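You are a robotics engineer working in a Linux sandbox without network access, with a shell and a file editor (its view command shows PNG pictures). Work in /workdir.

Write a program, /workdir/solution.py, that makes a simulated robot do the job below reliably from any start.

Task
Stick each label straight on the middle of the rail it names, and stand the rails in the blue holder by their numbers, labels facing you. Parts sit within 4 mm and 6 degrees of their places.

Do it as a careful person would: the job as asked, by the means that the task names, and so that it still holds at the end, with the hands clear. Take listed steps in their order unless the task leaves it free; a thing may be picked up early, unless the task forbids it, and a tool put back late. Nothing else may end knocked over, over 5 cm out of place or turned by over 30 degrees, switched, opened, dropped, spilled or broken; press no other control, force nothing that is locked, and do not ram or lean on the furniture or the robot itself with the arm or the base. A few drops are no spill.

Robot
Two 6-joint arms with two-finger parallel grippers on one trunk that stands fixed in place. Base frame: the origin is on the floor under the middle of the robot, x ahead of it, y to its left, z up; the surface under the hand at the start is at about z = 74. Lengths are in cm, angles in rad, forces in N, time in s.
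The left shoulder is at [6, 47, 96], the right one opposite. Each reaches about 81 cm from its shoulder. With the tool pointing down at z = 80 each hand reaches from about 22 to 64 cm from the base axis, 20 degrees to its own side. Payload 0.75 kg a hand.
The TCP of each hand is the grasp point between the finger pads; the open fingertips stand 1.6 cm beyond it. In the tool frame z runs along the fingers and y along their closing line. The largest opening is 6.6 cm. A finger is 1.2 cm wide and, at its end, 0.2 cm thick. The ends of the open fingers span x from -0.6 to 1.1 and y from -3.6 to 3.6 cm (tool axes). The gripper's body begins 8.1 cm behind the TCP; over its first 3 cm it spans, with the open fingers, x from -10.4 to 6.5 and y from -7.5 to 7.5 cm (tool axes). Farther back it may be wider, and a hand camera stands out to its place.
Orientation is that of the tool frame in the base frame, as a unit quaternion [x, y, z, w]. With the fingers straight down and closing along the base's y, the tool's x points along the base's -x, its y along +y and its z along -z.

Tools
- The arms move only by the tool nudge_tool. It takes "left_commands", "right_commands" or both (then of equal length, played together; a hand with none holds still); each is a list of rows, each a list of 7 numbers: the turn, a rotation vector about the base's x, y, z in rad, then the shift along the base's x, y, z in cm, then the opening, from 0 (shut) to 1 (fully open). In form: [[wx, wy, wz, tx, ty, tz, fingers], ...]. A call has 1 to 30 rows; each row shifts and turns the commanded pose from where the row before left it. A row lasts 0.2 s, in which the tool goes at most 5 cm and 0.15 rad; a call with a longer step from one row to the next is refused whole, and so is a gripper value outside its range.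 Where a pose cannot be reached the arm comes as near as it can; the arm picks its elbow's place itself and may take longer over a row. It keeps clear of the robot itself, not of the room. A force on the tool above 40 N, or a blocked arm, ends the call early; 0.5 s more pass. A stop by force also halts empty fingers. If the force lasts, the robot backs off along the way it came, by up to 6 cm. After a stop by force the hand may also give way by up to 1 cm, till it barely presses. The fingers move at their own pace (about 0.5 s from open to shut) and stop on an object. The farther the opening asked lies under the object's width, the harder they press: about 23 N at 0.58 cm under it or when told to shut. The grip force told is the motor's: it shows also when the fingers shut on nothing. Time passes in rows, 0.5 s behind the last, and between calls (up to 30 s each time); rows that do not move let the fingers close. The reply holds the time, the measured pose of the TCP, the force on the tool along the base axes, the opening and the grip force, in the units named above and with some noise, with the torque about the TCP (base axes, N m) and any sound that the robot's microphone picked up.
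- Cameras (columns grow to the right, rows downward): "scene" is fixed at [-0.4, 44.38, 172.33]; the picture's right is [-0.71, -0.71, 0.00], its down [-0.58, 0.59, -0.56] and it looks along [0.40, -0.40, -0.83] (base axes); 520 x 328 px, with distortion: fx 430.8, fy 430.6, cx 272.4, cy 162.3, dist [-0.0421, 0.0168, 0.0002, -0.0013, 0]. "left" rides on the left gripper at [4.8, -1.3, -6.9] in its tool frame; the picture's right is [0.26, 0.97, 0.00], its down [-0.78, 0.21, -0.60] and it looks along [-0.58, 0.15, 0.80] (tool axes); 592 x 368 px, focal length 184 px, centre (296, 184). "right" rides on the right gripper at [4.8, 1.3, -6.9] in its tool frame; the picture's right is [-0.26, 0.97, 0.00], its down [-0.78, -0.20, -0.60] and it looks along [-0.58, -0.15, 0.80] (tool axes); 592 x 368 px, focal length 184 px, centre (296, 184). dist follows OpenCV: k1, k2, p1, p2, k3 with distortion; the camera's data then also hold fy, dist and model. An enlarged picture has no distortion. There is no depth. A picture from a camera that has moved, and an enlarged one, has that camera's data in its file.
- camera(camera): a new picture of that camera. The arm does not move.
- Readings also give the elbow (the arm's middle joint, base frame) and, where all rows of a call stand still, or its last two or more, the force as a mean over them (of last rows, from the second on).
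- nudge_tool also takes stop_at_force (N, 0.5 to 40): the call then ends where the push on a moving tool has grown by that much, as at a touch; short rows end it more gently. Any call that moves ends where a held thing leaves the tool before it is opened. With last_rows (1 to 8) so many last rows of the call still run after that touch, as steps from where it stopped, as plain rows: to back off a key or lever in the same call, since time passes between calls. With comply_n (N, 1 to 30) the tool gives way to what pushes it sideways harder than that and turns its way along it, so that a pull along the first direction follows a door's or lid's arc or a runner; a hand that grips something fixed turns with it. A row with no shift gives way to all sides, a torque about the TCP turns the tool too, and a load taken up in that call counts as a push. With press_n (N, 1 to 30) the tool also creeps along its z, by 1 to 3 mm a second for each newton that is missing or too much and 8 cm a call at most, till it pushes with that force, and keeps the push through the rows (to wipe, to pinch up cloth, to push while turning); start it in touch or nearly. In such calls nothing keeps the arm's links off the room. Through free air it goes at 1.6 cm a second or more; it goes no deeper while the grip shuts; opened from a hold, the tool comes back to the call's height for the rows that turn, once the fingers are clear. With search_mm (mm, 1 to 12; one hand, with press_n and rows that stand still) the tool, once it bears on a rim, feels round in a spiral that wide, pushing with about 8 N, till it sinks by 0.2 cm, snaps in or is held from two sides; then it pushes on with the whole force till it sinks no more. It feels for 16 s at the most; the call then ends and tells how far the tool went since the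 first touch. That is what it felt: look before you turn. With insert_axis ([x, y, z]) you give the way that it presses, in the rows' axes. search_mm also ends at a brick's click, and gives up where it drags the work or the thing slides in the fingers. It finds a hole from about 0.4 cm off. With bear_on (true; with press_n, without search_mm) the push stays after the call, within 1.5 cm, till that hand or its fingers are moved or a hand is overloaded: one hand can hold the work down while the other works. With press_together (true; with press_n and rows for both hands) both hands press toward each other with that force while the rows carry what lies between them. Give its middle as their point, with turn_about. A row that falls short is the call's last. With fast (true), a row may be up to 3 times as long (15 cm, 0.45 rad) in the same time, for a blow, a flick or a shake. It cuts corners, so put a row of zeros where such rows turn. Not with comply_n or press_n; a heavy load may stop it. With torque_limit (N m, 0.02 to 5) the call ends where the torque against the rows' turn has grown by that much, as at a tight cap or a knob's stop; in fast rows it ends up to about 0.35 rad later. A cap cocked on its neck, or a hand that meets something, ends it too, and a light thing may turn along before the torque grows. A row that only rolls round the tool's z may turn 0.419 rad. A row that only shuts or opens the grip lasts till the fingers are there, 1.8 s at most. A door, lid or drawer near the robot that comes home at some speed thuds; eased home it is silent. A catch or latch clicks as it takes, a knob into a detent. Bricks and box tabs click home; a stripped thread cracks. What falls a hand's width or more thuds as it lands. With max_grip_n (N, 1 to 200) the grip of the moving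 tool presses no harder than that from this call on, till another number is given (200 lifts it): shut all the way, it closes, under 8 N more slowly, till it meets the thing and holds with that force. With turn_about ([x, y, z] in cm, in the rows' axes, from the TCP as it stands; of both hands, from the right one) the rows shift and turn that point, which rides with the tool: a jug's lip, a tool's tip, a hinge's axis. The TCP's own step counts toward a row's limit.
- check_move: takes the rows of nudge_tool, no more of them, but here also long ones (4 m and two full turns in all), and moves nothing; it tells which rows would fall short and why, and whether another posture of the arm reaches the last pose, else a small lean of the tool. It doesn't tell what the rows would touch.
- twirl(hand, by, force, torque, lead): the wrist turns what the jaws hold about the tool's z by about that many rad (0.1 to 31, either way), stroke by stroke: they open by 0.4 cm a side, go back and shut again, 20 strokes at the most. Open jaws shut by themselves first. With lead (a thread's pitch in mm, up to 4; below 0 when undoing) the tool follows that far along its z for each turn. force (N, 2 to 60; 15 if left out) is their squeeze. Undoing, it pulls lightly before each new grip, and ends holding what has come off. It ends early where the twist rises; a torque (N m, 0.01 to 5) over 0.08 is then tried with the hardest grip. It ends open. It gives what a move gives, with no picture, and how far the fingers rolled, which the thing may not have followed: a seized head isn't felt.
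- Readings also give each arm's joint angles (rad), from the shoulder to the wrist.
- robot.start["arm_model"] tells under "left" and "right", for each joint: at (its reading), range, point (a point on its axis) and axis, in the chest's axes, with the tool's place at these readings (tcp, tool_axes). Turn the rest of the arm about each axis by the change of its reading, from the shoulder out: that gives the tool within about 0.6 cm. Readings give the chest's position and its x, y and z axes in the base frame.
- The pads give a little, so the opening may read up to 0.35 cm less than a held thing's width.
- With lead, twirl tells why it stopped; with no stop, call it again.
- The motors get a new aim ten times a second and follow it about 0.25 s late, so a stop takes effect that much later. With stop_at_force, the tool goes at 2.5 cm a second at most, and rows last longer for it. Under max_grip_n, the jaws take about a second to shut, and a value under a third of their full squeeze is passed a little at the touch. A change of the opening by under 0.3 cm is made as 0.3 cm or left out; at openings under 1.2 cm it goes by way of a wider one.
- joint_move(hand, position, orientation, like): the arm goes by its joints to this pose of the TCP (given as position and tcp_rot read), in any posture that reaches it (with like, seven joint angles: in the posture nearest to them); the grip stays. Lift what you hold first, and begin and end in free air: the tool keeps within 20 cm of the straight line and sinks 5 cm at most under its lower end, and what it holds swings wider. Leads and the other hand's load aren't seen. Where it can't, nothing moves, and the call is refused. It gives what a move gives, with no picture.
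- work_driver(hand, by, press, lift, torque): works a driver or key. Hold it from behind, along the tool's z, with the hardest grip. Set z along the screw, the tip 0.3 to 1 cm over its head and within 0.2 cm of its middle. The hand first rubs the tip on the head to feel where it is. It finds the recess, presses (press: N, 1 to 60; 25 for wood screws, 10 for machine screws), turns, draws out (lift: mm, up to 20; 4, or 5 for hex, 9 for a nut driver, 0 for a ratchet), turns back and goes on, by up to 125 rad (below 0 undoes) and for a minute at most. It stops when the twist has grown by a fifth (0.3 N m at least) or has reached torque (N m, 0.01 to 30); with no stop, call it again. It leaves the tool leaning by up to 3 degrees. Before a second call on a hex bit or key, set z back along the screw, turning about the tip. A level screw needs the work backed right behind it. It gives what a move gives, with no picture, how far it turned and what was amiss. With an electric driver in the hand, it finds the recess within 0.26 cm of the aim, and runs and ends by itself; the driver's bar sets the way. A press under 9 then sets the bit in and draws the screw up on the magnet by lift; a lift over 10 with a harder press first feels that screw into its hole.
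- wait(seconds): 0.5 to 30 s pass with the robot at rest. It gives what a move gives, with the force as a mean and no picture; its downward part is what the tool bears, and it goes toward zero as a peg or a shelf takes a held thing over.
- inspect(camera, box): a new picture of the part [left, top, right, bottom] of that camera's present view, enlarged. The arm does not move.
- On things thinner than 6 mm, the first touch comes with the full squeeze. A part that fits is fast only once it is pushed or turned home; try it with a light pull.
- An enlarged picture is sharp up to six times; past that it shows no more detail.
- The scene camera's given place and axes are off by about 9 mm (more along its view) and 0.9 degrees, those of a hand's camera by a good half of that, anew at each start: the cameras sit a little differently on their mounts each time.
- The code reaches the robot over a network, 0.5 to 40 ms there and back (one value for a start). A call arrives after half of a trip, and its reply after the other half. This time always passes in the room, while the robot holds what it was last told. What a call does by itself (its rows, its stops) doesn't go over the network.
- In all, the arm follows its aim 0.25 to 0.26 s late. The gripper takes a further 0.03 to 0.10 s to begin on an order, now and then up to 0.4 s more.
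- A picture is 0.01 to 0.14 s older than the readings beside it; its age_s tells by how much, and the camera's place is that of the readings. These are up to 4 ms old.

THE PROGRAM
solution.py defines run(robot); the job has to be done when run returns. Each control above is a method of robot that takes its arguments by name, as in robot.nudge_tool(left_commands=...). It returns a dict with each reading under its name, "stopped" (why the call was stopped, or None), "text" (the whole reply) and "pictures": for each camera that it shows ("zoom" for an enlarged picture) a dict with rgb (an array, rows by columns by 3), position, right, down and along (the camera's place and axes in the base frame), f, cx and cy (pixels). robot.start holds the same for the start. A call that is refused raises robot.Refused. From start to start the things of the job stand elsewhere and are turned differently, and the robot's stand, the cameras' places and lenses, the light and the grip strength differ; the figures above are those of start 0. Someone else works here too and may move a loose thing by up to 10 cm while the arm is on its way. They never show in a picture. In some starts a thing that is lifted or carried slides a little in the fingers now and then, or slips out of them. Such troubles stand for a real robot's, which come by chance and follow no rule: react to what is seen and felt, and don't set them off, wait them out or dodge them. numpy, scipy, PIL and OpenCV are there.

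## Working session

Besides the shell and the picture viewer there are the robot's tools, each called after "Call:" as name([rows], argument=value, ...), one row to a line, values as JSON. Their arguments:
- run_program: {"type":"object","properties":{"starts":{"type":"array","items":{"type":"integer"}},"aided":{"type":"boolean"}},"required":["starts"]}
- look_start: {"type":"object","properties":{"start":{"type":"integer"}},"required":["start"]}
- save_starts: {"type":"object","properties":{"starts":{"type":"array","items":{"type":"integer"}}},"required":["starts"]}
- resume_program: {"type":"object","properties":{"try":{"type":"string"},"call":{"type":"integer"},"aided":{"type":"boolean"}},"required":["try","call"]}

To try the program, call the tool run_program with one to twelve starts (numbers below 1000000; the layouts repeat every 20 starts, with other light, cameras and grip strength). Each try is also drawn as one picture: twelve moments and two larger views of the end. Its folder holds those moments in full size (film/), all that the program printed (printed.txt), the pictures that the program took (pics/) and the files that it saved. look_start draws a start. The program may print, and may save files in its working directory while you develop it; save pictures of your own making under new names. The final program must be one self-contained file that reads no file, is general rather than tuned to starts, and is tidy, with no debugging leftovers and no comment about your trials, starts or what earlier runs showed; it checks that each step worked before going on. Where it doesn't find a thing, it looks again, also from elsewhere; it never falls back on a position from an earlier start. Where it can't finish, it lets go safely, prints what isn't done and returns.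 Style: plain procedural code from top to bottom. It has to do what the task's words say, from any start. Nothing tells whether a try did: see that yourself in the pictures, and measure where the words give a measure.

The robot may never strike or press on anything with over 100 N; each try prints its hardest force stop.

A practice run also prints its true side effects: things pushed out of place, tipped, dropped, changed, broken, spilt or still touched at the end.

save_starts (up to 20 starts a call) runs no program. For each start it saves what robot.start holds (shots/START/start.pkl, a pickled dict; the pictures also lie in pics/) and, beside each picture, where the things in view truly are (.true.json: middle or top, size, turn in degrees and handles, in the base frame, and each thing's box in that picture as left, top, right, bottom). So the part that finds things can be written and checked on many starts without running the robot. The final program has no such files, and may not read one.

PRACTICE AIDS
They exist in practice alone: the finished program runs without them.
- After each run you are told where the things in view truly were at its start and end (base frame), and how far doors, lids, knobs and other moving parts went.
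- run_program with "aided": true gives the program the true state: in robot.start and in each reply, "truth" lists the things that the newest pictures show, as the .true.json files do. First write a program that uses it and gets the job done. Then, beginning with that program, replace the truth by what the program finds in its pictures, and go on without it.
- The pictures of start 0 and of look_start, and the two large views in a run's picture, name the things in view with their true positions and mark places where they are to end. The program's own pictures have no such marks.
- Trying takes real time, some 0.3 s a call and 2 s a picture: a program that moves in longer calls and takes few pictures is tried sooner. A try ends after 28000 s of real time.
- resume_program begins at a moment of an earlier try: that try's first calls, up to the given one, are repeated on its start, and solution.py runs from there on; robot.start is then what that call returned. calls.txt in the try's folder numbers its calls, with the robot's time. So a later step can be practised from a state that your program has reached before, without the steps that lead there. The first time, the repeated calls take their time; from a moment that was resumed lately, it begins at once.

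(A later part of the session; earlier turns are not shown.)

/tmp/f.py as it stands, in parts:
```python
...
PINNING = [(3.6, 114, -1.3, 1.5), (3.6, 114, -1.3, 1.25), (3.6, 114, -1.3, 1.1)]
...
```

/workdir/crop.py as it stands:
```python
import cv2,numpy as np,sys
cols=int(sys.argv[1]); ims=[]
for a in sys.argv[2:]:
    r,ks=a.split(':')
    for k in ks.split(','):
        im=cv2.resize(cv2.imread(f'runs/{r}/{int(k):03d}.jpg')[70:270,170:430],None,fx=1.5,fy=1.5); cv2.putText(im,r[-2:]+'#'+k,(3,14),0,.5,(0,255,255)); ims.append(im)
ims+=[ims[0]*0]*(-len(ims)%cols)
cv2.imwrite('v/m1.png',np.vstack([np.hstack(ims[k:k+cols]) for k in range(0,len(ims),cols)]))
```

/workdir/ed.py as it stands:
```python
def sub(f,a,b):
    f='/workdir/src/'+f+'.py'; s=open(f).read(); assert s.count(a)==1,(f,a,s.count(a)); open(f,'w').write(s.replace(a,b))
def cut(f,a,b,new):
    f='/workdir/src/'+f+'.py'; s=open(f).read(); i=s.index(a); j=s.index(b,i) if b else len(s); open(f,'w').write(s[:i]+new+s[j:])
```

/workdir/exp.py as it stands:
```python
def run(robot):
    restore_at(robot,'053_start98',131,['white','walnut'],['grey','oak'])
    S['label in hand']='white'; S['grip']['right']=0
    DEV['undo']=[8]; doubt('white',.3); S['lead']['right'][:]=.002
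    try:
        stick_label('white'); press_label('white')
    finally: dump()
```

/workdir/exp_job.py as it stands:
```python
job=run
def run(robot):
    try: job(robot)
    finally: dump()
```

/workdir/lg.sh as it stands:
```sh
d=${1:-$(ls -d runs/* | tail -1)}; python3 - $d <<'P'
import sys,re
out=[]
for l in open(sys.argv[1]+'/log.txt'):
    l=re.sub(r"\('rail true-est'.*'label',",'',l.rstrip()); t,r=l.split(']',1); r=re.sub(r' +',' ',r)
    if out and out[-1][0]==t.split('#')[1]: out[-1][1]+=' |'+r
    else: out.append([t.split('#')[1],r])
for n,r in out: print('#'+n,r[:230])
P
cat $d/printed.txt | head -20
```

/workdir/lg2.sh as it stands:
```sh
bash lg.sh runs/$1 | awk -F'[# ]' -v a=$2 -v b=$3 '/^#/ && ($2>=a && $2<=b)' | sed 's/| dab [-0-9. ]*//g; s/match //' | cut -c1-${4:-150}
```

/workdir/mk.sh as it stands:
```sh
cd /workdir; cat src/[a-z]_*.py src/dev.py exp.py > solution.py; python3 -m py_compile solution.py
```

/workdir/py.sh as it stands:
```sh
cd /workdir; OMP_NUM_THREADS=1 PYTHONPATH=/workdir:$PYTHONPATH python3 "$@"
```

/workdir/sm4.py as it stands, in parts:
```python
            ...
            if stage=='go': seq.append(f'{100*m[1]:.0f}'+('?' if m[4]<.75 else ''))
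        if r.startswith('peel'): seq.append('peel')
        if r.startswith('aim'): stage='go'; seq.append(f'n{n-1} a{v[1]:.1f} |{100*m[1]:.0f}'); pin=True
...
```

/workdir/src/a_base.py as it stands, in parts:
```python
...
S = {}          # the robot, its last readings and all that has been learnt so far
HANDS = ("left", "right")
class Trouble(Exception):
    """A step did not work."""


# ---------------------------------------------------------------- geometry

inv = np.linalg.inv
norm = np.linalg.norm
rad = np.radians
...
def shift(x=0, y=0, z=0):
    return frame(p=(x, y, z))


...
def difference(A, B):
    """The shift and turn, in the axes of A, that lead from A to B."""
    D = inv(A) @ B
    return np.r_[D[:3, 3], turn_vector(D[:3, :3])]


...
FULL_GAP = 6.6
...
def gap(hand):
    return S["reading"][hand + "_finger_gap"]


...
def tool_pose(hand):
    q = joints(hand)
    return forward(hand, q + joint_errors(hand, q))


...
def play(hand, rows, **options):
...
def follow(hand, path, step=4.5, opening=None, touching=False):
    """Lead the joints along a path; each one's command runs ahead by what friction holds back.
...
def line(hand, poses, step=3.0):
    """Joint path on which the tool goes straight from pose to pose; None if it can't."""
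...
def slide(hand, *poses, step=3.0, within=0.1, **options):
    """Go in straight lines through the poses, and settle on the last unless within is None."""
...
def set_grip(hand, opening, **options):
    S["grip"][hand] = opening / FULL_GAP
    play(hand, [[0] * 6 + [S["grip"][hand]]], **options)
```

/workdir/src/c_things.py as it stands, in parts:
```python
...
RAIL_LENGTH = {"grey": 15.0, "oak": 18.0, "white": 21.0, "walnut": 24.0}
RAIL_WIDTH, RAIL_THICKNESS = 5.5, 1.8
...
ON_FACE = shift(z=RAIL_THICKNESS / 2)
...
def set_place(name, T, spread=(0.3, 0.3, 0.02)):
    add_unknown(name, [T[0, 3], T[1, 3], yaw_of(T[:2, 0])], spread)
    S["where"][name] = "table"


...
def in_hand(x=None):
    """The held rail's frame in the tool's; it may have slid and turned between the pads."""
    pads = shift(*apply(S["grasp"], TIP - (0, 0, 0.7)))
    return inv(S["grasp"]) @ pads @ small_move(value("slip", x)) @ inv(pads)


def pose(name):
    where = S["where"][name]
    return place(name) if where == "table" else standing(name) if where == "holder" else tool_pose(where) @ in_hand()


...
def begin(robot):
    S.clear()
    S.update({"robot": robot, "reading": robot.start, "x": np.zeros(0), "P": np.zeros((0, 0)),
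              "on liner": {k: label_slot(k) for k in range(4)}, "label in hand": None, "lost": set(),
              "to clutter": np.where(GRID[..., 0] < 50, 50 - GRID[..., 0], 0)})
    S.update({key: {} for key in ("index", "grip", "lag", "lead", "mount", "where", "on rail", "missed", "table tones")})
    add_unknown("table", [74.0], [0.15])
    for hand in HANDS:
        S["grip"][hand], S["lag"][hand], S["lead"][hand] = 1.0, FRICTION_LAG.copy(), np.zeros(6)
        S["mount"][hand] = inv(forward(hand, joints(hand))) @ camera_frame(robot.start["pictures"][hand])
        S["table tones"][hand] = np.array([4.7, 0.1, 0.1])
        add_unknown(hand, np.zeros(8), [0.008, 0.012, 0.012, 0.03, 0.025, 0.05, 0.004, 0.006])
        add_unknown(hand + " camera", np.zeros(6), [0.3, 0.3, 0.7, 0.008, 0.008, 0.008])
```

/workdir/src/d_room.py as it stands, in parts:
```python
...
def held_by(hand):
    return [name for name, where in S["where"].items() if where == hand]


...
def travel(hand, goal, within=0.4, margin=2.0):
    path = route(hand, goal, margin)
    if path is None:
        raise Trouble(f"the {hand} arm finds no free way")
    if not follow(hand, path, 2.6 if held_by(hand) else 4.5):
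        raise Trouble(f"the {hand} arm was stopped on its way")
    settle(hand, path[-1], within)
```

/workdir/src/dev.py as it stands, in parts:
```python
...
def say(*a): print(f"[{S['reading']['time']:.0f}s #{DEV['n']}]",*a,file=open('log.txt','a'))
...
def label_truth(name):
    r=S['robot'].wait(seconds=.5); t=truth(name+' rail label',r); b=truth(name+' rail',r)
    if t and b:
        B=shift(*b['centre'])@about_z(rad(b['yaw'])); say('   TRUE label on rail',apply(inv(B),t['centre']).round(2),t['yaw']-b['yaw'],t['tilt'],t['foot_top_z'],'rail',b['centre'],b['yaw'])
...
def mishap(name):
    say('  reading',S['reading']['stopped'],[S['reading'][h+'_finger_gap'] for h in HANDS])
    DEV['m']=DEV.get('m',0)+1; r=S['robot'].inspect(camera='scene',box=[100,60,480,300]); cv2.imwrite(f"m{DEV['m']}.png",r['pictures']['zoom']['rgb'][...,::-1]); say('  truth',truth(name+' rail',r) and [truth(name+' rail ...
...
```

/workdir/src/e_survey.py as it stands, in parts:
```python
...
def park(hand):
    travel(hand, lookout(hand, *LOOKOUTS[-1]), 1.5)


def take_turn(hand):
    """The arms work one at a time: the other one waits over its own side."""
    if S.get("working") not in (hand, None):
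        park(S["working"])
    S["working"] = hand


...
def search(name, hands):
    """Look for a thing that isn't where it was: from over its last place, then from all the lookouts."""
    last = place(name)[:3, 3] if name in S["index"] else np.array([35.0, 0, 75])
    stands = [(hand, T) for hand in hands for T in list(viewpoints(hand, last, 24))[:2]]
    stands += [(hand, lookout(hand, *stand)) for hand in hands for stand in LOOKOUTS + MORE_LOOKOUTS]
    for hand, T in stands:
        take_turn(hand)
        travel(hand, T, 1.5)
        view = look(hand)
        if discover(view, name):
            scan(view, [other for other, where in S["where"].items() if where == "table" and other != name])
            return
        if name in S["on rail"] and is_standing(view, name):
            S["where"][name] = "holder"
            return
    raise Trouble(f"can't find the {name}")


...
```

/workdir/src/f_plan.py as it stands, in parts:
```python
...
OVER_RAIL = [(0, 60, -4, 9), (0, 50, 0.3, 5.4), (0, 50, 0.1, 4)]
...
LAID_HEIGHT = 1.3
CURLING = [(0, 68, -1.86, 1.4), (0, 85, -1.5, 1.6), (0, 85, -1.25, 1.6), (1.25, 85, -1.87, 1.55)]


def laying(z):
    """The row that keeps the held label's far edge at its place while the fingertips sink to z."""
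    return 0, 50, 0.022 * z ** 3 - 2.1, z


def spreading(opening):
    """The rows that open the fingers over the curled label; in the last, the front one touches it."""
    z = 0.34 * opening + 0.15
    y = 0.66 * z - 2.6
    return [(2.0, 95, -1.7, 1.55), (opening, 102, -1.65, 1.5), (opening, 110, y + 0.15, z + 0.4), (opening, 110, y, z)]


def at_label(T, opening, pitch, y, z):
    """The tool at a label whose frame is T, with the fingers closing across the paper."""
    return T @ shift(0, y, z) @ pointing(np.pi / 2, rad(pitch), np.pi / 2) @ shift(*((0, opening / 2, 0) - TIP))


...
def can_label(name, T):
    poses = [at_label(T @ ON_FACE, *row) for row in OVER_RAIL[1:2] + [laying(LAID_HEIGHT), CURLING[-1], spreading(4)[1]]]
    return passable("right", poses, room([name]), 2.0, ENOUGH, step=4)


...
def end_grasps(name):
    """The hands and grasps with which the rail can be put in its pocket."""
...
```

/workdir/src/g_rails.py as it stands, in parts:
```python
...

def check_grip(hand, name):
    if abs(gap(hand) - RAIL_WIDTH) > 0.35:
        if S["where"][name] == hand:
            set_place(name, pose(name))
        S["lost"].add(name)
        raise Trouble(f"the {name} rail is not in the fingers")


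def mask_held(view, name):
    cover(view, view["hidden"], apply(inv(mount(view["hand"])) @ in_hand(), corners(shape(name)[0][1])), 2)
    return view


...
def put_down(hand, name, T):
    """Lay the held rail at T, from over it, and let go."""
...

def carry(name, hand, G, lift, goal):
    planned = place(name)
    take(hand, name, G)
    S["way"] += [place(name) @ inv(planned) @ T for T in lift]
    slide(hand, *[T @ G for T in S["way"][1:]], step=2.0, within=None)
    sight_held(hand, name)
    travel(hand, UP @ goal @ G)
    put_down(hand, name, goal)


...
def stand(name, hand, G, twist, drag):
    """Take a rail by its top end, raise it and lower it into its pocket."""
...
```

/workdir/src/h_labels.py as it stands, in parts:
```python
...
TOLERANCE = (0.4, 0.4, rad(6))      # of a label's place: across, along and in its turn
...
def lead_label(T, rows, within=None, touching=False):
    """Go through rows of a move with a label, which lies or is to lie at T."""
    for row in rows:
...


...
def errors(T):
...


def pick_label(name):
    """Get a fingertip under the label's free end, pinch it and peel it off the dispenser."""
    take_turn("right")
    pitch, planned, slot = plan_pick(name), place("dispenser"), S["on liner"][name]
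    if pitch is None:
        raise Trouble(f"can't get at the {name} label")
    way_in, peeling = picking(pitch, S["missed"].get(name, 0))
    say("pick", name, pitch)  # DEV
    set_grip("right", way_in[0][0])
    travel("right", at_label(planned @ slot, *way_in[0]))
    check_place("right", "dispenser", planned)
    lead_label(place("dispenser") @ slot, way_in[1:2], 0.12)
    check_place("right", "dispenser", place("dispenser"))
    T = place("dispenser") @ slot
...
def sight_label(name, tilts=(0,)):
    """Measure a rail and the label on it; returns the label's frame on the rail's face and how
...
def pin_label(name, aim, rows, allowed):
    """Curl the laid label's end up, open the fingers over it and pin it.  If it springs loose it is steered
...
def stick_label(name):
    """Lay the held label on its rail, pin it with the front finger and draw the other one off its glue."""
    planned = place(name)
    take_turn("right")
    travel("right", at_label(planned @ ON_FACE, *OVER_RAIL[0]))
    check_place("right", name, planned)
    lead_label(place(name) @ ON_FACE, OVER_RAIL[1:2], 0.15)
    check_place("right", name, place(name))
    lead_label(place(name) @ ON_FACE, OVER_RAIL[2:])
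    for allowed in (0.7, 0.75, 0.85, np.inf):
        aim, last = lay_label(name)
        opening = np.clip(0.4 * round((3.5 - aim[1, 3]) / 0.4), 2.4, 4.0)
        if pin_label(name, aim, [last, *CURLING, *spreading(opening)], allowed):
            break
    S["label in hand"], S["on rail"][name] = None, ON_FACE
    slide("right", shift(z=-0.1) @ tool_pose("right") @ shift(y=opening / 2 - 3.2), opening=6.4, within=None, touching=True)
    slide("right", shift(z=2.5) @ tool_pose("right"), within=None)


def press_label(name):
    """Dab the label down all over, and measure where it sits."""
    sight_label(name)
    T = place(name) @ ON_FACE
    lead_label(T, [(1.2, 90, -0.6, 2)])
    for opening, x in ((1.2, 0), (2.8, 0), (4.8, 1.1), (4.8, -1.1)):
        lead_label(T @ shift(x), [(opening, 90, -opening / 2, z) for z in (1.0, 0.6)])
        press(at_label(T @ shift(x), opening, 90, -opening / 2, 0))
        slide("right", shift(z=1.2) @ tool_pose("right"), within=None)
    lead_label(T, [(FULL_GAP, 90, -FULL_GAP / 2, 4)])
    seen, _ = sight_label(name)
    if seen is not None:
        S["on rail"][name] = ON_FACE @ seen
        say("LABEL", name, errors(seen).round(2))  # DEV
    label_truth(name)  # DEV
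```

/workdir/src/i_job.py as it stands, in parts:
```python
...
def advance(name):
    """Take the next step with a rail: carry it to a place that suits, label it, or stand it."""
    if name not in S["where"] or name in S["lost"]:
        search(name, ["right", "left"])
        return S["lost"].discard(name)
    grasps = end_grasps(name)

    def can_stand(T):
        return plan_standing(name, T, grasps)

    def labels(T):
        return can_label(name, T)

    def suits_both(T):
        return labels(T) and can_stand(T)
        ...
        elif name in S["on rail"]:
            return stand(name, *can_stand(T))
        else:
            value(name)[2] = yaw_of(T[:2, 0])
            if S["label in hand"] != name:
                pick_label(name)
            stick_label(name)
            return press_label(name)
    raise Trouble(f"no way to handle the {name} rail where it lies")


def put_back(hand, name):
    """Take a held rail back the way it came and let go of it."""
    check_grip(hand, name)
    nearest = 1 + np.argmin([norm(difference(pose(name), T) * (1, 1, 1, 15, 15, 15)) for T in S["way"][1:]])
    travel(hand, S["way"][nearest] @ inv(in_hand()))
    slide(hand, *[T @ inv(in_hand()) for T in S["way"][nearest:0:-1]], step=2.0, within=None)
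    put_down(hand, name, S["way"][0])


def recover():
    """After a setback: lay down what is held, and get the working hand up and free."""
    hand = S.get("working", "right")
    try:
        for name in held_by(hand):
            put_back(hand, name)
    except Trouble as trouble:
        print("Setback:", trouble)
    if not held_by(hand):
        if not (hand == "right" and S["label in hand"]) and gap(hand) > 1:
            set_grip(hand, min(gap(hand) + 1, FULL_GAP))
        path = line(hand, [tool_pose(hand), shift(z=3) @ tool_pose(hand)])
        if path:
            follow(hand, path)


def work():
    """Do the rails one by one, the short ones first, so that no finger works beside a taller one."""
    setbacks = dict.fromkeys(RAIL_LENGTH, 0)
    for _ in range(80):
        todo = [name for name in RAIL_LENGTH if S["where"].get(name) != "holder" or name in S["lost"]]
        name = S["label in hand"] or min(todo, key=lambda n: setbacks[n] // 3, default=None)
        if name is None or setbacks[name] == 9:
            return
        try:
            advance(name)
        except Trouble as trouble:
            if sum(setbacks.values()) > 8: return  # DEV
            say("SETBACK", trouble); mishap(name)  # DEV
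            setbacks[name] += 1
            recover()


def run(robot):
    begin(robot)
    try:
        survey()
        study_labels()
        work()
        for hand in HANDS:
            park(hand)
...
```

```bash
cd /workdir && cat > /tmp/e.py <<'E'
from ed import *
sub('f_plan','''CURLING = [(0, 68, -1.86, 1.4), (0, 85, -1.5, 1.6), (0, 85, -1.25, 1.6), (1.25, 85, -1.87, 1.55)]
''','''PINNING = [(0, 68, -1.86, 1.4), (0, 85, -1.4, 1.6), (1.25, 85, -2.02, 1.55), (2.0, 95, -1.7, 1.55),
           (3.2, 102, -1.65, 1.5), (3.2, 110, -1.63, 1.64), (3.2, 110, -1.78, 1.24)]
''')
cut('f_plan','def spreading','def at_label','''def pinning(deeper):
    """The rows that curl a laid label's end up and open the fingers over it, till the front one touches.
    The deeper the label is held, the farther the fingers draw back as they turn, so as not to push it."""
    return [(opening, pitch, y - 0.9 * max(deeper - 0.1, 0) * (np.cos(rad(50)) - np.cos(rad(pitch))), z)
            for opening, pitch, y, z in PINNING]


''')
sub('f_plan','''OVER_RAIL[1:2] + [laying(LAID_HEIGHT), CURLING[-1], spreading(4)[1]]]''','''(OVER_RAIL[1], laying(LAID_HEIGHT), PINNING[1], PINNING[-1])]''')
cut('h_labels','        opening = np.clip','    slide("right", shift(z=2.5)','''        if pin_label(name, aim, [last, *pinning(aim[1, 3])], allowed):
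            break
    S["label in hand"], S["on rail"][name] = None, ON_FACE
    drawn_off = shift(z=-0.1) @ tool_pose("right") @ shift(y=(PINNING[-1][0] - 6.4) / 2)
    slide("right", drawn_off, opening=6.4, within=None, touching=True)
''')
E
bash py.sh /tmp/e.py; for d in runs/0[345]*; do grep -B4 -A2 "not in the fingers" $d/log.txt 2>/dev/null | cut -c1-110 | sed "s/^/$(basename $d) /" ; done | head -100
```

```text
036_start42 [335s #69]    TRUE label on rail [ 0.1 -0.1  0.9] 1.0 0 [75.8, 75.9] rail [32.7, -24.1, 74.9] -180.0
036_start42 [344s #70] check oak [0.02 0.09 0.  ]
036_start42 [346s #71] check oak [-0.06 -0.04  0.  ]
036_start42 [349s #71] shut [ 32.2  -30.97  76.14] [-4.9, -0.2, 1.9] gap 5.42 29.7  
036_start42 [351s #71] SETBACK the oak rail is not in the fingers
036_start42 [351s #71]   reading stopped in row 10 (right hand): the held thing left the tool; the commanded pose is now t
036_start42 [351s #71]   truth [[35.4, -23.2, 74.9], -160.0, 0]
041_start61 [294s #59] carry oak right [ 30. -24.]
041_start61 [309s #60] check oak [-0.08  0.07 -0.  ]
041_start61 [315s #61] check oak [ 0.01  0.08 -0.  ]
041_start61 [324s #61] shut [32.75  9.29 78.19] [-4.0, -14.3, 1.3] gap 0.0 26.0  
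041_start61 [324s #61] SETBACK the oak rail is not in the fingers
041_start61 [324s #61]   reading None [6.6, 0.0]
041_start61 [324s #61]   truth [[32.8, 8.7, 74.9], -95.0, 0]
043_start71 [244s #47]    TRUE label on rail [-0.1 -0.   0.9] 0.0 0 [75.8, 75.9] rail [28.1, -20.9, 74.9] 178.0
043_start71 [253s #48] check grey [-0.02  0.11  0.  ]
043_start71 [260s #50] check grey [ 0.07 -0.18  0.  ]
043_start71 [312s #50] shut [ 27.54 -26.52  76.25] [-3.3, -1.0, 2.7] gap 5.42 32.8  
043_start71 [315s #50] SETBACK the grey rail is not in the fingers
043_start71 [315s #50]   reading stopped in row 10 (right hand): the held thing left the tool; the commanded pose is now t
043_start71 [315s #50]   truth [[28.6, -20.7, 74.9], -176.0, 0]
043_start71 --
043_start71 [937s #146]    TRUE label on rail [0.  0.  0.9] 1.0 0 [75.8, 75.9] rail [26.1, -23.8, 74.9] -180.0
043_start71 [944s #147] check walnut [ 0.04 -0.09  0.  ]
043_start71 [945s #148] check walnut [-0.03  0.   -0.  ]
043_start71 [952s #148] shut [ 26.03 -32.92  76.3 ] [-1.5, -1.2, 4.8] gap 5.45 32.7  
043_start71 [956s #148] SETBACK the walnut rail is not in the fingers
043_start71 [956s #148]   reading stopped in row 13 (right hand): the held thing left the tool; the commanded pose is now 
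043_start71 [956s #148]   truth [[30.2, -21.8, 74.9], -151.0, 0]
044_start72 [995s #139] carry walnut right [ 32. -12.]
044_start72 [1008s #140] check walnut [ 0.06 -0.15 -0.  ]
044_start72 [1009s #141] check walnut [-0.03 -0.03  0.  ]
044_start72 [1020s #141] shut [32.46 -5.43 76.  ] [-4.6, -4.7, 5.6] gap 1.8 32.6  
044_start72 [1020s #141] SETBACK the walnut rail is not in the fingers
044_start72 [1020s #141]   reading None [0.0, 1.8]
044_start72 [1020s #141]   truth [[32.8, -4.5, 77.6], -116.0, 89]
052_start81 [656s #101] carry white right [ 30. -21.]
052_start81 [667s #102] check white [ 0.09 -0.02 -0.  ]
052_start81 [670s #103] check white [ 0.03  0.03 -0.  ]
052_start81 [677s #103] shut [ 28.55 -21.96  75.98] [0.0, 0.7, 2.0] gap 5.44 27.9  
052_start81 [678s #103] SETBACK the white rail is not in the fingers
052_start81 [678s #103]   reading stopped in row 3 (right hand): the held thing left the tool; the commanded pose is now t
052_start81 [678s #103]   truth [[28.2, -21.8, 74.9], -179.0, 0]
```

```bash
cd /workdir && bash lg2.sh 044_start72 120 145 170; grep -h "SETBACK" runs/0[345]*/log.txt | cut -d']' -f2 | sed 's/grey\|oak\|white\|walnut/X/; s/left\|right/H/' | sort | uniq -c | sort -rn; grep -h -A2 "was stopped on its way\|held back" runs/0[345]*/log.txt | cut -c1-150
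```

```text
#120  carry walnut right [ 32. -12.]
#121  check walnut [ 0.02 -0.4 0.01]
#122  check walnut [-0.01 -0.02 0. ] | shut [32.76 -3.78 75.98] [-2.1, -3.8, 2.6] gap 5.45 32.0
#123  slip [-0.01 -0.21 0.37 0.04 0. -0.02]
#124  slip [-0.02 -0.12 0.4 0.04 -0. -0.02]
#125  check walnut [ 0.2 0.25 -0. ] | short {70: 0} | pick walnut 70
#126  check dispenser [ 0.11 -0.23 0.01]
#127  check dispenser [-0.01 0.09 -0. ]
#128  depth 0.75 [-0. 1.14] | walnut [ 1.38 -0.31] [12.7 0. ] 0.62
#129  check walnut [-0.1 -0.05 0. ]
#130  check walnut [ 0.01 -0.02 -0. ]
#131  walnut [0.52 1.88] [ 1.6 28. ] 0.88 | tip [ 0.1 -0.71 3.26] [0.1, 1.2, 3.1])
#132  walnut [-0.31 -0.7 ] [ 0. 26.8] 0.93 | tip [-0.63 -2.9 2.76] [-0.6, -1.0, 2.6])
#133  walnut [-0.24 -0.29] [-0.4 16.4] 0.98 | tip [-0.4 -2.34 1.66] [-0.3, -0.2, 1.9])
#134  walnut [ 0.07 -0.05] [-0.1 11.9] 0.99 | tip [-0.06 -2.15 1.46] [0.0, 0.0, 1.8])
#135  walnut [-0.04 -0.14] [-0.2 7.6] 0.99 | tip [-0.2 -2.26 1.26] [-0.1, -0.1, 1.7]) | aim [-0.08 -0.08 -0.02]
#136  walnut [0.1 0.14] [-0.3 0. ] 0.97 | tip [-0.1 -2.25 0.72] [-0.1, -0.0, 1.4])
#137  walnut [-0.77 1.44] [10.2 17. ] 0.62 | tip [0.13 1.6 1.19] [0.1, -0.5, 1.9])
#138  walnut [1.08 0.97] [13.2 0. ] 0.7 | tip [0.06 1.21 2.57] [0.11, -0.5, 2.5]) 
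#139  walnut [ 0.78 -1.63] [-0.7 0. ] 0.33 | tip [ 0.19 -7.16 3.81] [-0.55, -2.7, 0.9]) | TRUE label on rail [0.58 2.69 0.9 ] -156.0 0 [75.8, 75.9] rail [32.7, -4.9, 74.9
#140  check walnut [ 0.06 -0.15 -0. ]
#141  check walnut [-0.03 -0.03 0. ] | shut [32.46 -5.43 76. ] [-4.6, -4.7, 5.6] gap 1.8 32.6 | SETBACK the walnut rail is not in the fingers | reading None [0.0, 1.8] | 
#142  standing [ 0.24 -0. -0. -0. -0. -0.01] 12 0.44
#143  standing [-0.5 -0. 0.01 0. 0. 0.01] 12 0.67
#144  standing [-0.19 -0. 0.06 0. -0. 0.01] 9 0.17
#145  standing [-0. 0. 0. -0. 0. -0.] 0 0.0
     73  SETBACK the X label stayed on the dispenser
     29  SETBACK can't find the X
     28  SETBACK no way to handle the X rail where it lies
     19  SETBACK the H arm can't reach
      8  SETBACK the X is not where it was
      7  SETBACK the fingers met something at the label
      6  SETBACK the X rail is not in the fingers
      6  SETBACK the H arm was stopped on its way
      3  SETBACK the X rail won't go into its pocket
      2  SETBACK the fingers met something at the X rail
      2  SETBACK the H arm is held back
      1  SETBACK the X rail doesn't stand in its pocket
[356s #65] SETBACK the right arm was stopped on its way
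[356s #65]   reading stopped in row 5 (right hand): the held thing left the tool; the commanded pose is now the measured one [6.6, 0.0]
[356s #65]   truth [[32.6, 7.2, 74.9], -102.0, 0]
--
[617s #105] SETBACK the right arm was stopped on its way
[617s #105]   reading stopped in row 4 (right hand): the held thing left the tool; the commanded pose is now the measured one [6.6, 0.0]
[617s #105]   truth [[25.9, -23.1, 74.9], -175.0, 0]
--
[838s #119] SETBACK the left arm was stopped on its way
[838s #119]   reading stopped in row 14 (left hand): the held thing left the tool; the commanded pose is now the measured one [0.0, 6.33]
[838s #119]   truth [[33.3, -3.4, 75.3], -45.0, 2]
--
[492s #82] SETBACK the left arm was stopped on its way
[492s #82]   reading stopped in row 19 (left hand): the held thing left the tool; the commanded pose is now the measured one [0.0, 6.34]
[492s #82]   truth [[33.1, -3.0, 74.9], 21.0, 0]
--
[722s #117] SETBACK the left arm was stopped on its way
[722s #117]   reading stopped in row 4 (left hand): the force on the tool passed its limit at 54 N (the readings are from after the stop); the command
[722s #117]   truth [[46.2, 5.0, 79.8], -121.0, 4]
--
[761s #122] SETBACK the left arm is held back
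[761s #122]   reading stopped in row 6 (left hand): the arm was blocked; the commanded pose is now the measured one [5.24, 6.34]
[761s #122]   truth [[46.5, 3.0, 81.3], -134.0, 2]
--
[393s #63] SETBACK the right arm is held back
[393s #63]   reading None [6.61, 6.61]
[393s #63]   truth [[29.6, -20.9, 74.9], 165.0, 0]
--
[649s #100] SETBACK the right arm was stopped on its way
[649s #100]   reading stopped in row 3 (right hand): the held thing left the tool; the commanded pose is now the measured one [6.61, 0.0]
[649s #100]   truth [[28.4, -21.5, 74.9], -179.0, 0]
```

```bash
cd /workdir && cat > /tmp/e.py <<'E'
from ed import *
sub('a_base','''    """A step did not work."""
''','''    """A step did not work."""


class DeadEnd(Trouble):
    """A step can't be taken as things stand."""
''')
sub('e_survey','''    raise Trouble(f"can't find the {name}")''','''    raise DeadEnd(f"can't find the {name}")''')
sub('h_labels','''        raise Trouble(f"can't get at the {name} label")''','''        raise DeadEnd(f"can't get at the {name} label")''')
cut('h_labels','    lead_label(T, [(FULL_GAP, 90, -FULL_GAP / 2, 4)])',None,'''    for pitch, z in ((90, 4), (90, 7), (75, 5), (100, 3)):
        lead_label(T, [(FULL_GAP, pitch, -FULL_GAP / 2, z)])
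        seen, _ = sight_label(name)
        if seen is not None:
            S["on rail"][name] = ON_FACE @ seen
            if (abs(errors(seen)) < TOLERANCE).all():
                S["true"].add(name)
            say("LABEL", name, errors(seen).round(2))  # DEV
            break
    label_truth(name)  # DEV
''')
sub('c_things','''"label in hand": None, "lost": set(),''','''"label in hand": None, "lost": set(), "true": set(),''')
sub('i_job','''    grasps = end_grasps(name)
''','''    if S["where"][name] in HANDS:
        return put_back(S["where"][name], name)
    grasps = end_grasps(name)
''')
sub('i_job','''    raise Trouble(f"no way''','''    raise DeadEnd(f"no way''')
cut('i_job','def put_back',None,'''def recover():
    """After a setback: note a rail that has left the working hand, and get that hand up and free."""
    hand = S.get("working", "right")
    for name in held_by(hand):
        if grips(hand, name):
            return
    if not (hand == "right" and S["label in hand"]) and gap(hand) > 1:
        set_grip(hand, min(gap(hand) + 1, FULL_GAP))
    path = line(hand, [tool_pose(hand), shift(z=3) @ tool_pose(hand)])
    if path:
        follow(hand, path)


def work():
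    """Do the rails one by one, the short ones first, so that no finger works beside a taller one."""
    setbacks = dict.fromkeys(RAIL_LENGTH, 0)
    for _ in range(80):
        todo = [name for name in RAIL_LENGTH if S["where"].get(name) != "holder" or name in S["lost"]]
        todo = held_by(S["working"]) or [name for name in todo if S["label in hand"] in (name, None)]
        name = min(todo, key=lambda n: setbacks[n] // 3, default=None)
        if name is None or setbacks[name] >= 12:
            return
        try:
            advance(name)
        except (Trouble, S["robot"].Refused) as trouble:
            if DEV.get("m", 0) > 10: return  # DEV
            say("SETBACK", trouble); mishap(name)  # DEV
            setbacks[name] += 3 if isinstance(trouble, DeadEnd) else 1
            recover()


def finish():
    """Set down what a hand may still hold, and take both hands out of the way."""
    for hand in sorted(HANDS, key=lambda h: h != S.get("working")):
        if held_by(hand):
            play(hand, [[0, 0, 0, 0, 0, -1, 0]] * 30, stop_at_force=15)
            set_grip(hand, FULL_GAP)
            recover()
        park(hand)


def run(robot):
    begin(robot)
    for steps in ((survey, study_labels, work), (finish,)):
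        try:
            for step in steps:
                step()
        except (Trouble, robot.Refused) as trouble:
            print("Stopped:", trouble)
    for name in RAIL_LENGTH:
        if name not in S["on rail"]:
            print(f"Not done: the {name} rail has no label.")
        elif name not in S["true"]:
            print(f"Not done: the label was not seen true on the middle of the {name} rail.")
        if S["where"].get(name) != "holder" or name in S["lost"]:
            print(f"Not done: the {name} rail is not in the holder.")
''')
cut('g_rails','def check_grip','def mask_held','''def grips(hand, name):
    """Whether the rail is between the fingers; if not, it has to be looked for."""
    if abs(gap(hand) - RAIL_WIDTH) < 0.35:
        return True
    if S["where"][name] == hand:
        set_place(name, pose(name))
    S["lost"].add(name)
    return False


def check_grip(hand, name):
    if not grips(hand, name):
        raise Trouble(f"the {name} rail is not in the fingers")


''')
sub('g_rails','''def carry(name''','''def put_back(hand, name):
    """Take a held rail back the way it came and let go of it."""
    check_grip(hand, name)
    nearest = 1 + np.argmin([norm(difference(pose(name), T) * (1, 1, 1, 15, 15, 15)) for T in S["way"][1:]])
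    travel(hand, S["way"][nearest] @ inv(in_hand()))
    slide(hand, *[T @ inv(in_hand()) for T in S["way"][nearest:0:-1]], step=2.0, within=None)
    put_down(hand, name, S["way"][0])


def carry(name''')
sub('h_labels','''    take_turn("right")
    travel("right", at_label(planned @ ON_FACE, *OVER_RAIL[0]))''','''    take_turn("right")
    set_grip("right", 0)
    travel("right", at_label(planned @ ON_FACE, *OVER_RAIL[0]))''')
E
bash py.sh /tmp/e.py; cp exp_job.py exp.py; bash mk.sh; sed -i "s/        if r.startswith('peel'): seq.append('peel')/        if r.startswith('steer'): seq.append('steer')\n        if r.startswith('peel'): seq.append('peel'); stage='lay'; n=1/" sm4.py
```

```text
(no output)
```

Call:
run_program(starts=[120,121,122,123,124,125], aided=false)

```text
start 120: the program ran to its end; ended at 1010 s after 947 calls; force stops 0; side effects: none; picture: runs/057_start120/film.png
truly, at the start (base frame, cm): walnut rail middle [40.4, 14.3, 74.9], turned -93.0 degrees; walnut rail label middle [30.7, -40.0, 81.6], turned -115.0 degrees; white rail middle [49.1, 38.4, 74.9], turned -83.0 degrees; white rail label middle [35.8, -29.1, 81.6], turned -115.0 degrees; oak rail middle [37.3, 25.0, 74.9], turned -81.0 degrees; oak rail label middle [28.2, -45.4, 81.6], turned -115.0 degrees; grey rail middle [33.8, -11.0, 74.9], turned -5.0 degrees; grey rail label middle [33.3, -34.6, 81.6], turned -115.0 degrees; labelling leaflet middle [67.5, -6.6, 87.3], turned -85.0 degrees; part label dispenser middle [35.8, -39.0, 77.7], turned -115.0 degrees; ribbon box middle [75.0, 34.0, 76.5], turned -100.0 degrees
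truly, at the end (base frame, cm): walnut rail middle [42.1, 2.8, 86.8], turned 90.0 degrees; walnut rail label middle [41.1, 2.9, 86.8], turned -90.0 degrees; white rail middle [42.0, -4.3, 85.3], turned 90.0 degrees; white rail label middle [41.1, -4.3, 85.1], turned -90.0 degrees; oak rail middle [42.0, -11.7, 83.8], turned 90.0 degrees; oak rail label middle [41.1, -11.7, 83.8], turned -90.0 degrees; grey rail middle [42.0, -18.9, 82.3], turned 90.0 degrees; grey rail label middle [41.0, -18.9, 82.2], turned -90.0 degrees; part label dispenser middle [35.8, -39.0, 77.7], turned -115.0 degrees

start 121: the program ran to its end; ended at 1093 s after 1025 calls; force stops 0; side effects: none; picture: runs/057_start121/film.png
truly, at the start (base frame, cm): walnut rail middle [38.5, -2.7, 74.9], turned -75.0 degrees; walnut rail label middle [25.1, -53.8, 81.6], turned -116.0 degrees; white rail middle [42.3, 23.5, 74.9], turned 79.0 degrees; white rail label middle [30.2, -43.0, 81.6], turned -116.0 degrees; oak rail middle [32.8, 8.7, 74.9], turned -95.0 degrees; oak rail label middle [22.5, -59.2, 81.6], turned -116.0 degrees; grey rail middle [26.2, -26.7, 74.9], turned -3.0 degrees; grey rail label middle [27.6, -48.4, 81.6], turned -116.0 degrees; labelling leaflet middle [67.6, -30.3, 87.3], turned -98.0 degrees; part label dispenser middle [30.1, -52.9, 77.7], turned -116.0 degrees
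truly, at the end (base frame, cm): walnut rail middle [42.0, -12.3, 86.8], turned -90.0 degrees; walnut rail label middle [29.0, -55.6, 81.6], turned -115.0 degrees; white rail middle [42.0, -19.5, 85.3], turned 90.0 degrees; white rail label middle [41.0, -19.4, 85.3], turned -90.0 degrees; oak rail middle [41.9, -26.6, 83.8], turned -90.0 degrees; oak rail label middle [25.4, -60.7, 81.5], turned -116.0 degrees; grey rail middle [41.9, -33.9, 82.3], turned -90.0 degrees; grey rail label middle [41.0, -33.9, 82.2], turned -90.0 degrees; part label dispenser middle [30.1, -52.9, 77.7], turned -115.0 degrees
Not done: the label was not seen true on the middle of the oak rail.
Not done: the label was not seen true on the middle of the walnut rail.

start 122: the program ran to its end; ended at 980 s after 894 calls; force stops 0; side effects: none; picture: runs/057_start122/film.png
truly, at the start (base frame, cm): walnut rail middle [41.0, -0.6, 74.9], turned 93.0 degrees; walnut rail label middle [46.7, -60.6, 81.6], turned -82.0 degrees; white rail middle [43.7, 20.8, 74.9], turned -125.0 degrees; white rail label middle [45.0, -48.8, 81.6], turned -82.0 degrees; oak rail middle [36.8, 8.1, 74.9], turned -89.0 degrees; oak rail label middle [47.5, -66.6, 81.6], turned -82.0 degrees; grey rail middle [29.0, -24.1, 74.9], turned -93.0 degrees; grey rail label middle [45.8, -54.7, 81.6], turned -82.0 degrees
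truly, at the end (base frame, cm): walnut rail middle [46.9, -12.1, 86.8], turned 90.0 degrees; walnut rail label middle [46.0, -12.1, 86.9], turned -90.0 degrees; white rail middle [46.9, -19.5, 85.3], turned -90.0 degrees; white rail label middle [46.0, -19.5, 85.2], turned -90.0 degrees; oak rail middle [47.0, -26.5, 83.8], turned -90.0 degrees; oak rail label middle [46.1, -26.4, 84.0], turned -90.0 degrees; grey rail middle [47.0, -33.7, 82.3], turned -90.0 degrees; grey rail label middle [46.1, -33.7, 82.3], turned -90.0 degrees; part label dispenser middle [50.3, -57.1, 77.7], turned -82.0 degrees

start 123: the program ran to its end; ended at 1067 s after 1051 calls; force stops 0; side effects: none; picture: runs/057_start123/film.png
truly, at the start (base frame, cm): walnut rail middle [43.4, -1.5, 74.9], turned -97.0 degrees; walnut rail label middle [35.6, -46.2, 81.6], turned -67.0 degrees; white rail middle [51.2, 17.5, 74.9], turned -88.0 degrees; white rail label middle [31.0, -35.1, 81.6], turned -67.0 degrees; oak rail middle [38.2, 8.6, 74.9], turned -89.0 degrees; oak rail label middle [37.9, -51.8, 81.6], turned -67.0 degrees; grey rail middle [36.5, -17.1, 74.9], turned 59.0 degrees; grey rail label middle [33.3, -40.7, 81.6], turned -67.0 degrees; part label dispenser middle [38.3, -41.9, 77.7], turned -67.0 degrees
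truly, at the end (base frame, cm): walnut rail middle [52.0, -12.2, 86.8], turned -90.0 degrees; walnut rail label middle [37.9, -45.5, 81.5], turned -66.0 degrees; white rail middle [52.1, -19.3, 85.3], turned -90.0 degrees; white rail label middle [51.1, -19.3, 85.3], turned -90.0 degrees; oak rail middle [52.0, -26.7, 83.8], turned 90.0 degrees; oak rail label middle [51.1, -26.7, 83.8], turned -90.0 degrees; grey rail middle [52.0, -33.9, 82.3], turned 90.0 degrees; grey rail label middle [51.1, -33.9, 82.2], turned -90.0 degrees; part label dispenser middle [38.2, -41.9, 77.7], turned -68.0 degrees
Not done: the label was not seen true on the middle of the walnut rail.

start 124: the program ran to its end; ended at 993 s after 958 calls; force stops 0; side effects: none; picture: runs/057_start124/film.png
truly, at the start (base frame, cm): walnut rail middle [30.3, 8.8, 74.9], turned -97.0 degrees; walnut rail label middle [30.9, -50.4, 81.6], turned -96.0 degrees; white rail middle [34.3, 30.3, 74.9], turned -111.0 degrees; white rail label middle [32.2, -38.5, 81.6], turned -96.0 degrees; oak rail middle [31.5, 18.7, 74.9], turned -83.0 degrees; oak rail label middle [30.2, -56.4, 81.6], turned -96.0 degrees; grey rail middle [25.9, -14.2, 74.9], turned -102.0 degrees; grey rail label middle [31.5, -44.4, 81.6], turned -96.0 degrees
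truly, at the end (base frame, cm): walnut rail middle [42.0, -2.3, 86.8], turned 90.0 degrees; walnut rail label middle [41.0, -2.3, 86.7], turned -90.0 degrees; white rail middle [42.0, -9.5, 85.3], turned -90.0 degrees; white rail label middle [41.1, -9.5, 85.3], turned -90.0 degrees; oak rail middle [42.0, -16.7, 83.8], turned 90.0 degrees; oak rail label middle [41.1, -16.6, 83.8], turned -90.0 degrees; grey rail middle [42.0, -23.9, 82.3], turned -90.0 degrees; grey rail label middle [41.0, -23.9, 82.7], turned -90.0 degrees; part label dispenser middle [35.3, -47.9, 77.7], turned -96.0 degrees
Not done: the label was not seen true on the middle of the grey rail.

start 125: the program ran to its end; ended at 1083 s after 998 calls; force stops 0; side effects: none; picture: runs/057_start125/film.png
truly, at the start (base frame, cm): walnut rail middle [29.4, 9.4, 74.9], turned -88.0 degrees; walnut rail label middle [29.8, -47.3, 81.6], turned -83.0 degrees; white rail middle [42.6, 31.5, 74.9], turned -116.0 degrees; white rail label middle [28.5, -35.3, 81.6], turned -83.0 degrees; oak rail middle [23.7, 17.0, 74.9], turned -91.0 degrees; oak rail label middle [30.5, -53.2, 81.6], turned -83.0 degrees; grey rail middle [26.9, -15.8, 74.9], turned -60.0 degrees; grey rail label middle [29.1, -41.3, 81.6], turned -83.0 degrees; labelling leaflet middle [65.6, -10.5, 87.3], turned -80.0 degrees
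truly, at the end (base frame, cm): walnut rail middle [42.0, -2.3, 86.8], turned 90.0 degrees; walnut rail label middle [32.5, -47.0, 81.6], turned -85.0 degrees; white rail middle [42.0, -9.5, 85.3], turned -90.0 degrees; white rail label middle [41.1, -9.5, 85.6], turned -90.0 degrees; oak rail middle [42.0, -16.7, 83.8], turned 90.0 degrees; oak rail label middle [41.0, -16.5, 83.8], turned -90.0 degrees; grey rail middle [42.0, -23.9, 82.3], turned -90.0 degrees; grey rail label middle [41.1, -23.9, 82.3], turned -90.0 degrees; part label dispenser middle [33.4, -43.9, 77.7], turned -84.0 degrees
Not done: the label was not seen true on the middle of the walnut rail.
```

```bash
cd /workdir; python3 sm4.py 057; cat runs/057*/printed.txt
```

```text
057_start120 0
 #26 gre75 n6 a0.1 |10 -2 -5 -17 -10 -9 -9 F8 -8 -5 -5 => -0.05 -0.05 -0.01
 #62 oak70 n6 a0.1 |0 -0 -3 -0 -1 4 6 F7 1 4 5 => 0.01 0.05 0.0
 #98 whi55 n6 a0.0 |-8 -12 -17 -17 -18 -20 -18 F7 -18 -20 -19 => 0.02 -0.19 -0.0
 #140 wal75 n6 a0.1 |-2 -2 -2 -3 -2 -4 -2 F7 -0 0 -3 => -0.07 -0.03 0.0
   #162 SETBACK the walnut rail is not in the fingers
057_start121 2
 #26 gre70 n6 a0.1 |-8 -9 -10 -11 -13 -13 -14 F9 -14 -8 -6 => -0.02 -0.06 -0.01
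 #112 whi75 n7 a0.1 |4 -6 -9 -10 -10 -9 -5 F7 -0 -3 -5 => -0.07 -0.05 -0.0
   #153 SETBACK the walnut label stayed on the dispenser
 #153 wal80 n8 a0.5 |-38 31? 51? 101? -154? F8 -172? -120? -182? -189? -176?
057_start122 0
 #26 gre65 n6 a0.1 |4 -4 -7 -7 -9 1 -1 F14 -0 1 3 => -0.03 0.03 0.0
 #61 oak65 n6 a0.1 |19 -0 -0 9 7 5 6 F11 15 14 16 => -0.11 0.16 -0.02
 #101 whi70 peel n5 a0.1 |-6 -7 -12 -13 -14 -17 -16 F7 -18 -16 -14 => -0.04 -0.14 0.0
 #143 wal65 n7 a0.0 |19 12 7 7 9 6 5 F13 5 5 7 => 0.08 0.07 0.0
057_start123 1
   #30 SETBACK the grey label stayed on the dispenser
 #30 gre70 n7 a0.7 |-4 -2 -13 -14 -17 -18 -16 F5 -15 -18 -18 => -0.02 -0.18 -0.01
   #70 SETBACK the oak label stayed on the dispenser
 #70 oak65 n9 a1.1 |3 39 peel n9 a0.9 |20 18 2 -5 -5 -6 -4 F6 -4 -1 -2 => 0.07 -0.02 0.01
 #121 whi70 n6 a0.0 |0 -0 -2 -6 -2 -4 -2 F10 -2 7 -7 => -0.01 -0.07 0.0
 #163 wal65 n9 a0.5 |-18 42? 171? 96? -148? -14 steer 23 steer 33? 44? F9 -2? 24? -95? -174? 23? 178?
057_start124 1
 #26 gre70 n6 a-0.0 |-15 -15 -16 -12 -16 -15 -15 F7 -10 43 44 => 0.01 0.45 0.01
   #66 SETBACK the oak label stayed on the dispenser
 #66 oak70 n5 a0.1 |6 4 -0 -0 -1 -3 -3 F7 -0 -1 -3 => -0.09 -0.03 -0.01
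 #100 whi70 n6 a0.0 |6 3 0 5 5 1 3 F8 2 4 2 => 0.01 0.02 -0.0
 #137 wal70 n8 a0.5 |-16 -30 peel n7 a0.4 |10 1 -5 -7 -7 -6 F7 -0 -8 => 0.12 -0.07 0.03
057_start125 1
 #26 gre70 n7 a0.2 |7 -8 -10 -10 -13 -11 -12 F7 -13 -0 -1 => 0.0 -0.01 0.0
 #64 oak65 n8 a0.5 |11 -2 -4 -4 -5 -7 -7 F6 -8 3 2 => -0.21 0.02 -0.04
 #101 whi70 peel n7 a0.1 |19 11 10 10 9 7 17 F7 18 29 32 => -0.02 0.32 -0.01
 #157 wal70 n9 a0.5 |207 192? 207? 207? -132? -134? 42? F6 33? -181? -203? 203? -129? -178?
Not done: the label was not seen true on the middle of the oak rail.
Not done: the label was not seen true on the middle of the walnut rail.
Not done: the label was not seen true on the middle of the walnut rail.
Not done: the label was not seen true on the middle of the grey rail.
Not done: the label was not seen true on the middle of the walnut rail.
```

```bash
cd /workdir && for r in 121 123 125 124; do echo == $r; bash lg.sh runs/057_start$r | grep -A4 "pick " | grep -v "^--" | sed 's/| dab [-0-9. ]*//g; s/match //; s/.*| short/short/; s/check dispenser//; s/| reading.*truth None//' | cut -c1-90 | tr '\n' ' ' | sed 's/short/\nshort/g'; echo; done
```

```text
== 121

short {70: 0} | pick grey 70 #27   [-0.05 -0.07 0. ] True #28   [-0.01 0.02 0. ] True #29  grey [-0.04 -0.01] [-0.4 0. ] 0.96 #30  grey [1.41 1. ] [0.6 0. ] 0.27 
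short {75: 0.6, 80: 0} | pick oak 80 #65   [-0.07 0.01 0. ] True #66   [0.05 0.06 0. ] True #67  oak [-0.01 -0.95] [-1.9 29. ] 0.36 #68  oak [-0.07 1.19] [1.7 0. ] 0.33 
short {75: 0} | pick white 75 #113   [ 0.04 -0.06 0. ] True #114   [-0.06 0.07 0. ] True #115  white [0.1 0.01] [-0.4 0.1] 0.97 #116  white [ 1.22 -0.84] [-7.4 0. ] 0.25 
short {75: 1.0, 80: 0} | pick walnut 80 #150   [ 0.04 -0.15 0.01] True #151   [ 0.01 0.12 -0. ] True #152  walnut [-0.09 1.14] [-0.4 0. ] 0.98 
short {75: 0.5, 80: 0} | pick walnut 80 #154   [0.07 0.01 0.01] True #155   [ 0.03 0.01 -0. ] True #156  walnut [-0.3 -0.91] [-10.1 26.5] 0.46 #157  walnut [-0.33 -0.7 ] [-2.7 0. ] 0.39 
== 123

short {70: 0} | pick grey 70 #27   [-0.03 -0.05 -0. ] True #28   [0.07 0.1 0. ] True #29  grey [-0.04 0.52] [-0. 5.] 0.97 
short {70: 0} | pick grey 70 #31   [-0.02 0.01 0. ] True #32   [ 0.01 0.06 -0. ] True #33  grey [-0.07 0.07] [-0.4 17.9] 0.96 #34  grey [1.47 1.53] [2.4 0. ] 0.27 
short {65: 0} | pick oak 65 #67   [-0.02 -0.02 -0. ] True #68   [0.05 0.06 0. ] True #69  oak [-0.02 0.78] [0.2 0.3] 0.98 
short {65: 0} | pick oak 65 #71   [ 0.08 0.08 -0. ] True #72   [0.04 0.01 0. ] True #73  oak [-0. -0.] [-0.4 0. ] 0.97 #74  oak [0.41 0.37] [-3.5 0. ] -0.01 
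short {70: 0} | pick white 70 #122   [-0.02 -0.23 -0.01] True #123   [-0.04 0.04 0. ] True #124  white [0.07 0.01] [-0.2 0.4] 0.94 #125  white [0.77 0.82] [1.2 0. ] 0.05 
short {65: 0} | pick walnut 65 #164   [ 0.01 0.09 -0.01] True #165   [ 0.14 -0.04 0. ] True #166  walnut [-0.16 2.02] [ 0.2 15.5] 0.89 #167  walnut [-1.19 -1.45] [-4. 0.] 0.52 
== 125

short {70: 0} | pick grey 70 #27   [-0.04 0.01 -0. ] True #28   [ 0. 0.04 -0. ] True #29  grey [0.04 0.02] [-0.3 0. ] 0.97 #30  grey [1.47 1.15] [3. 0.] 0.49 
short {65: 0} | pick oak 65 #65   [-0.02 -0.06 -0. ] True #66   [0.07 0.06 0. ] True #67  oak [-0.05 0.02] [0. 0.] 0.98 #68  oak [-0.51 -0.18] [-3.4 0. ] 0.04 
short {70: 0} | pick white 70 #102   [-0.11 -0.27 -0.01] True #103   [-0.08 0.12 0. ] True #104  white [ 0.11 -0.04] [-0.9 1. ] 0.93 #105  white [ 0.05 -0.6 ] [12.3 0. ] 0.23 
short {70: 0} | pick walnut 70 #158   [ 0.09 -0.12 -0.01] True #159   [ 0.05 0.08 -0. ] True #160  walnut [-0.28 -1.24] [-3.1 20.9] 0.56 #161  walnut [-0.2 -0.99] [-8.1 0. ] 0.46 
== 124

short {70: 0} | pick grey 70 #27   [ 0.03 -0.01 0. ] True #28   [-0.01 0.02 -0. ] True #29  grey [ 0.05 -0.04] [-0.3 0. ] 0.96 #30  grey [1.35 1.27] [1.8 0. ] 0.36 
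short {70: 0} | pick oak 70 #63   [-0.06 -0.07 0. ] True #64   [0.03 0.02 0. ] True #65  oak [-0.16 0.96] [-1.6 0.7] 0.97 
short {70: 0} | pick oak 70 #67   [-0.03 -0.04 0. ] True #68   [0.04 0.04 0. ] True #69  oak [0.03 0.03] [-0.6 0. ] 0.97 #70  oak [0.94 1.06] [10.1 0. ] 0.1 
short {70: 0} | pick white 70 #101   [ 0.06 0.01 -0. ] True #102   [-0.01 0.03 0. ] True #103  white [0.06 0.04] [-0.7 0. ] 0.95 #104  white [1.16 0.09] [-10.7 0. ] 0.15 
short {70: 0} | pick walnut 70 #138   [-0.02 -0.1 -0. ] True #139   [ 0.01 0.06 -0.01] True #140  walnut [-0.17 0.02] [ 0.7 18.3] 0.98 #141  walnut [1.37 0.61] [12.2 0. ] 0.28 
```

```bash
cd /workdir && python3 crop.py 4 057_start123:68,69,70,73 057_start123:165,166,167,124 057_start121:66,67,68,115 057_start125:159,160,161,104
```

```text
(no output)
```

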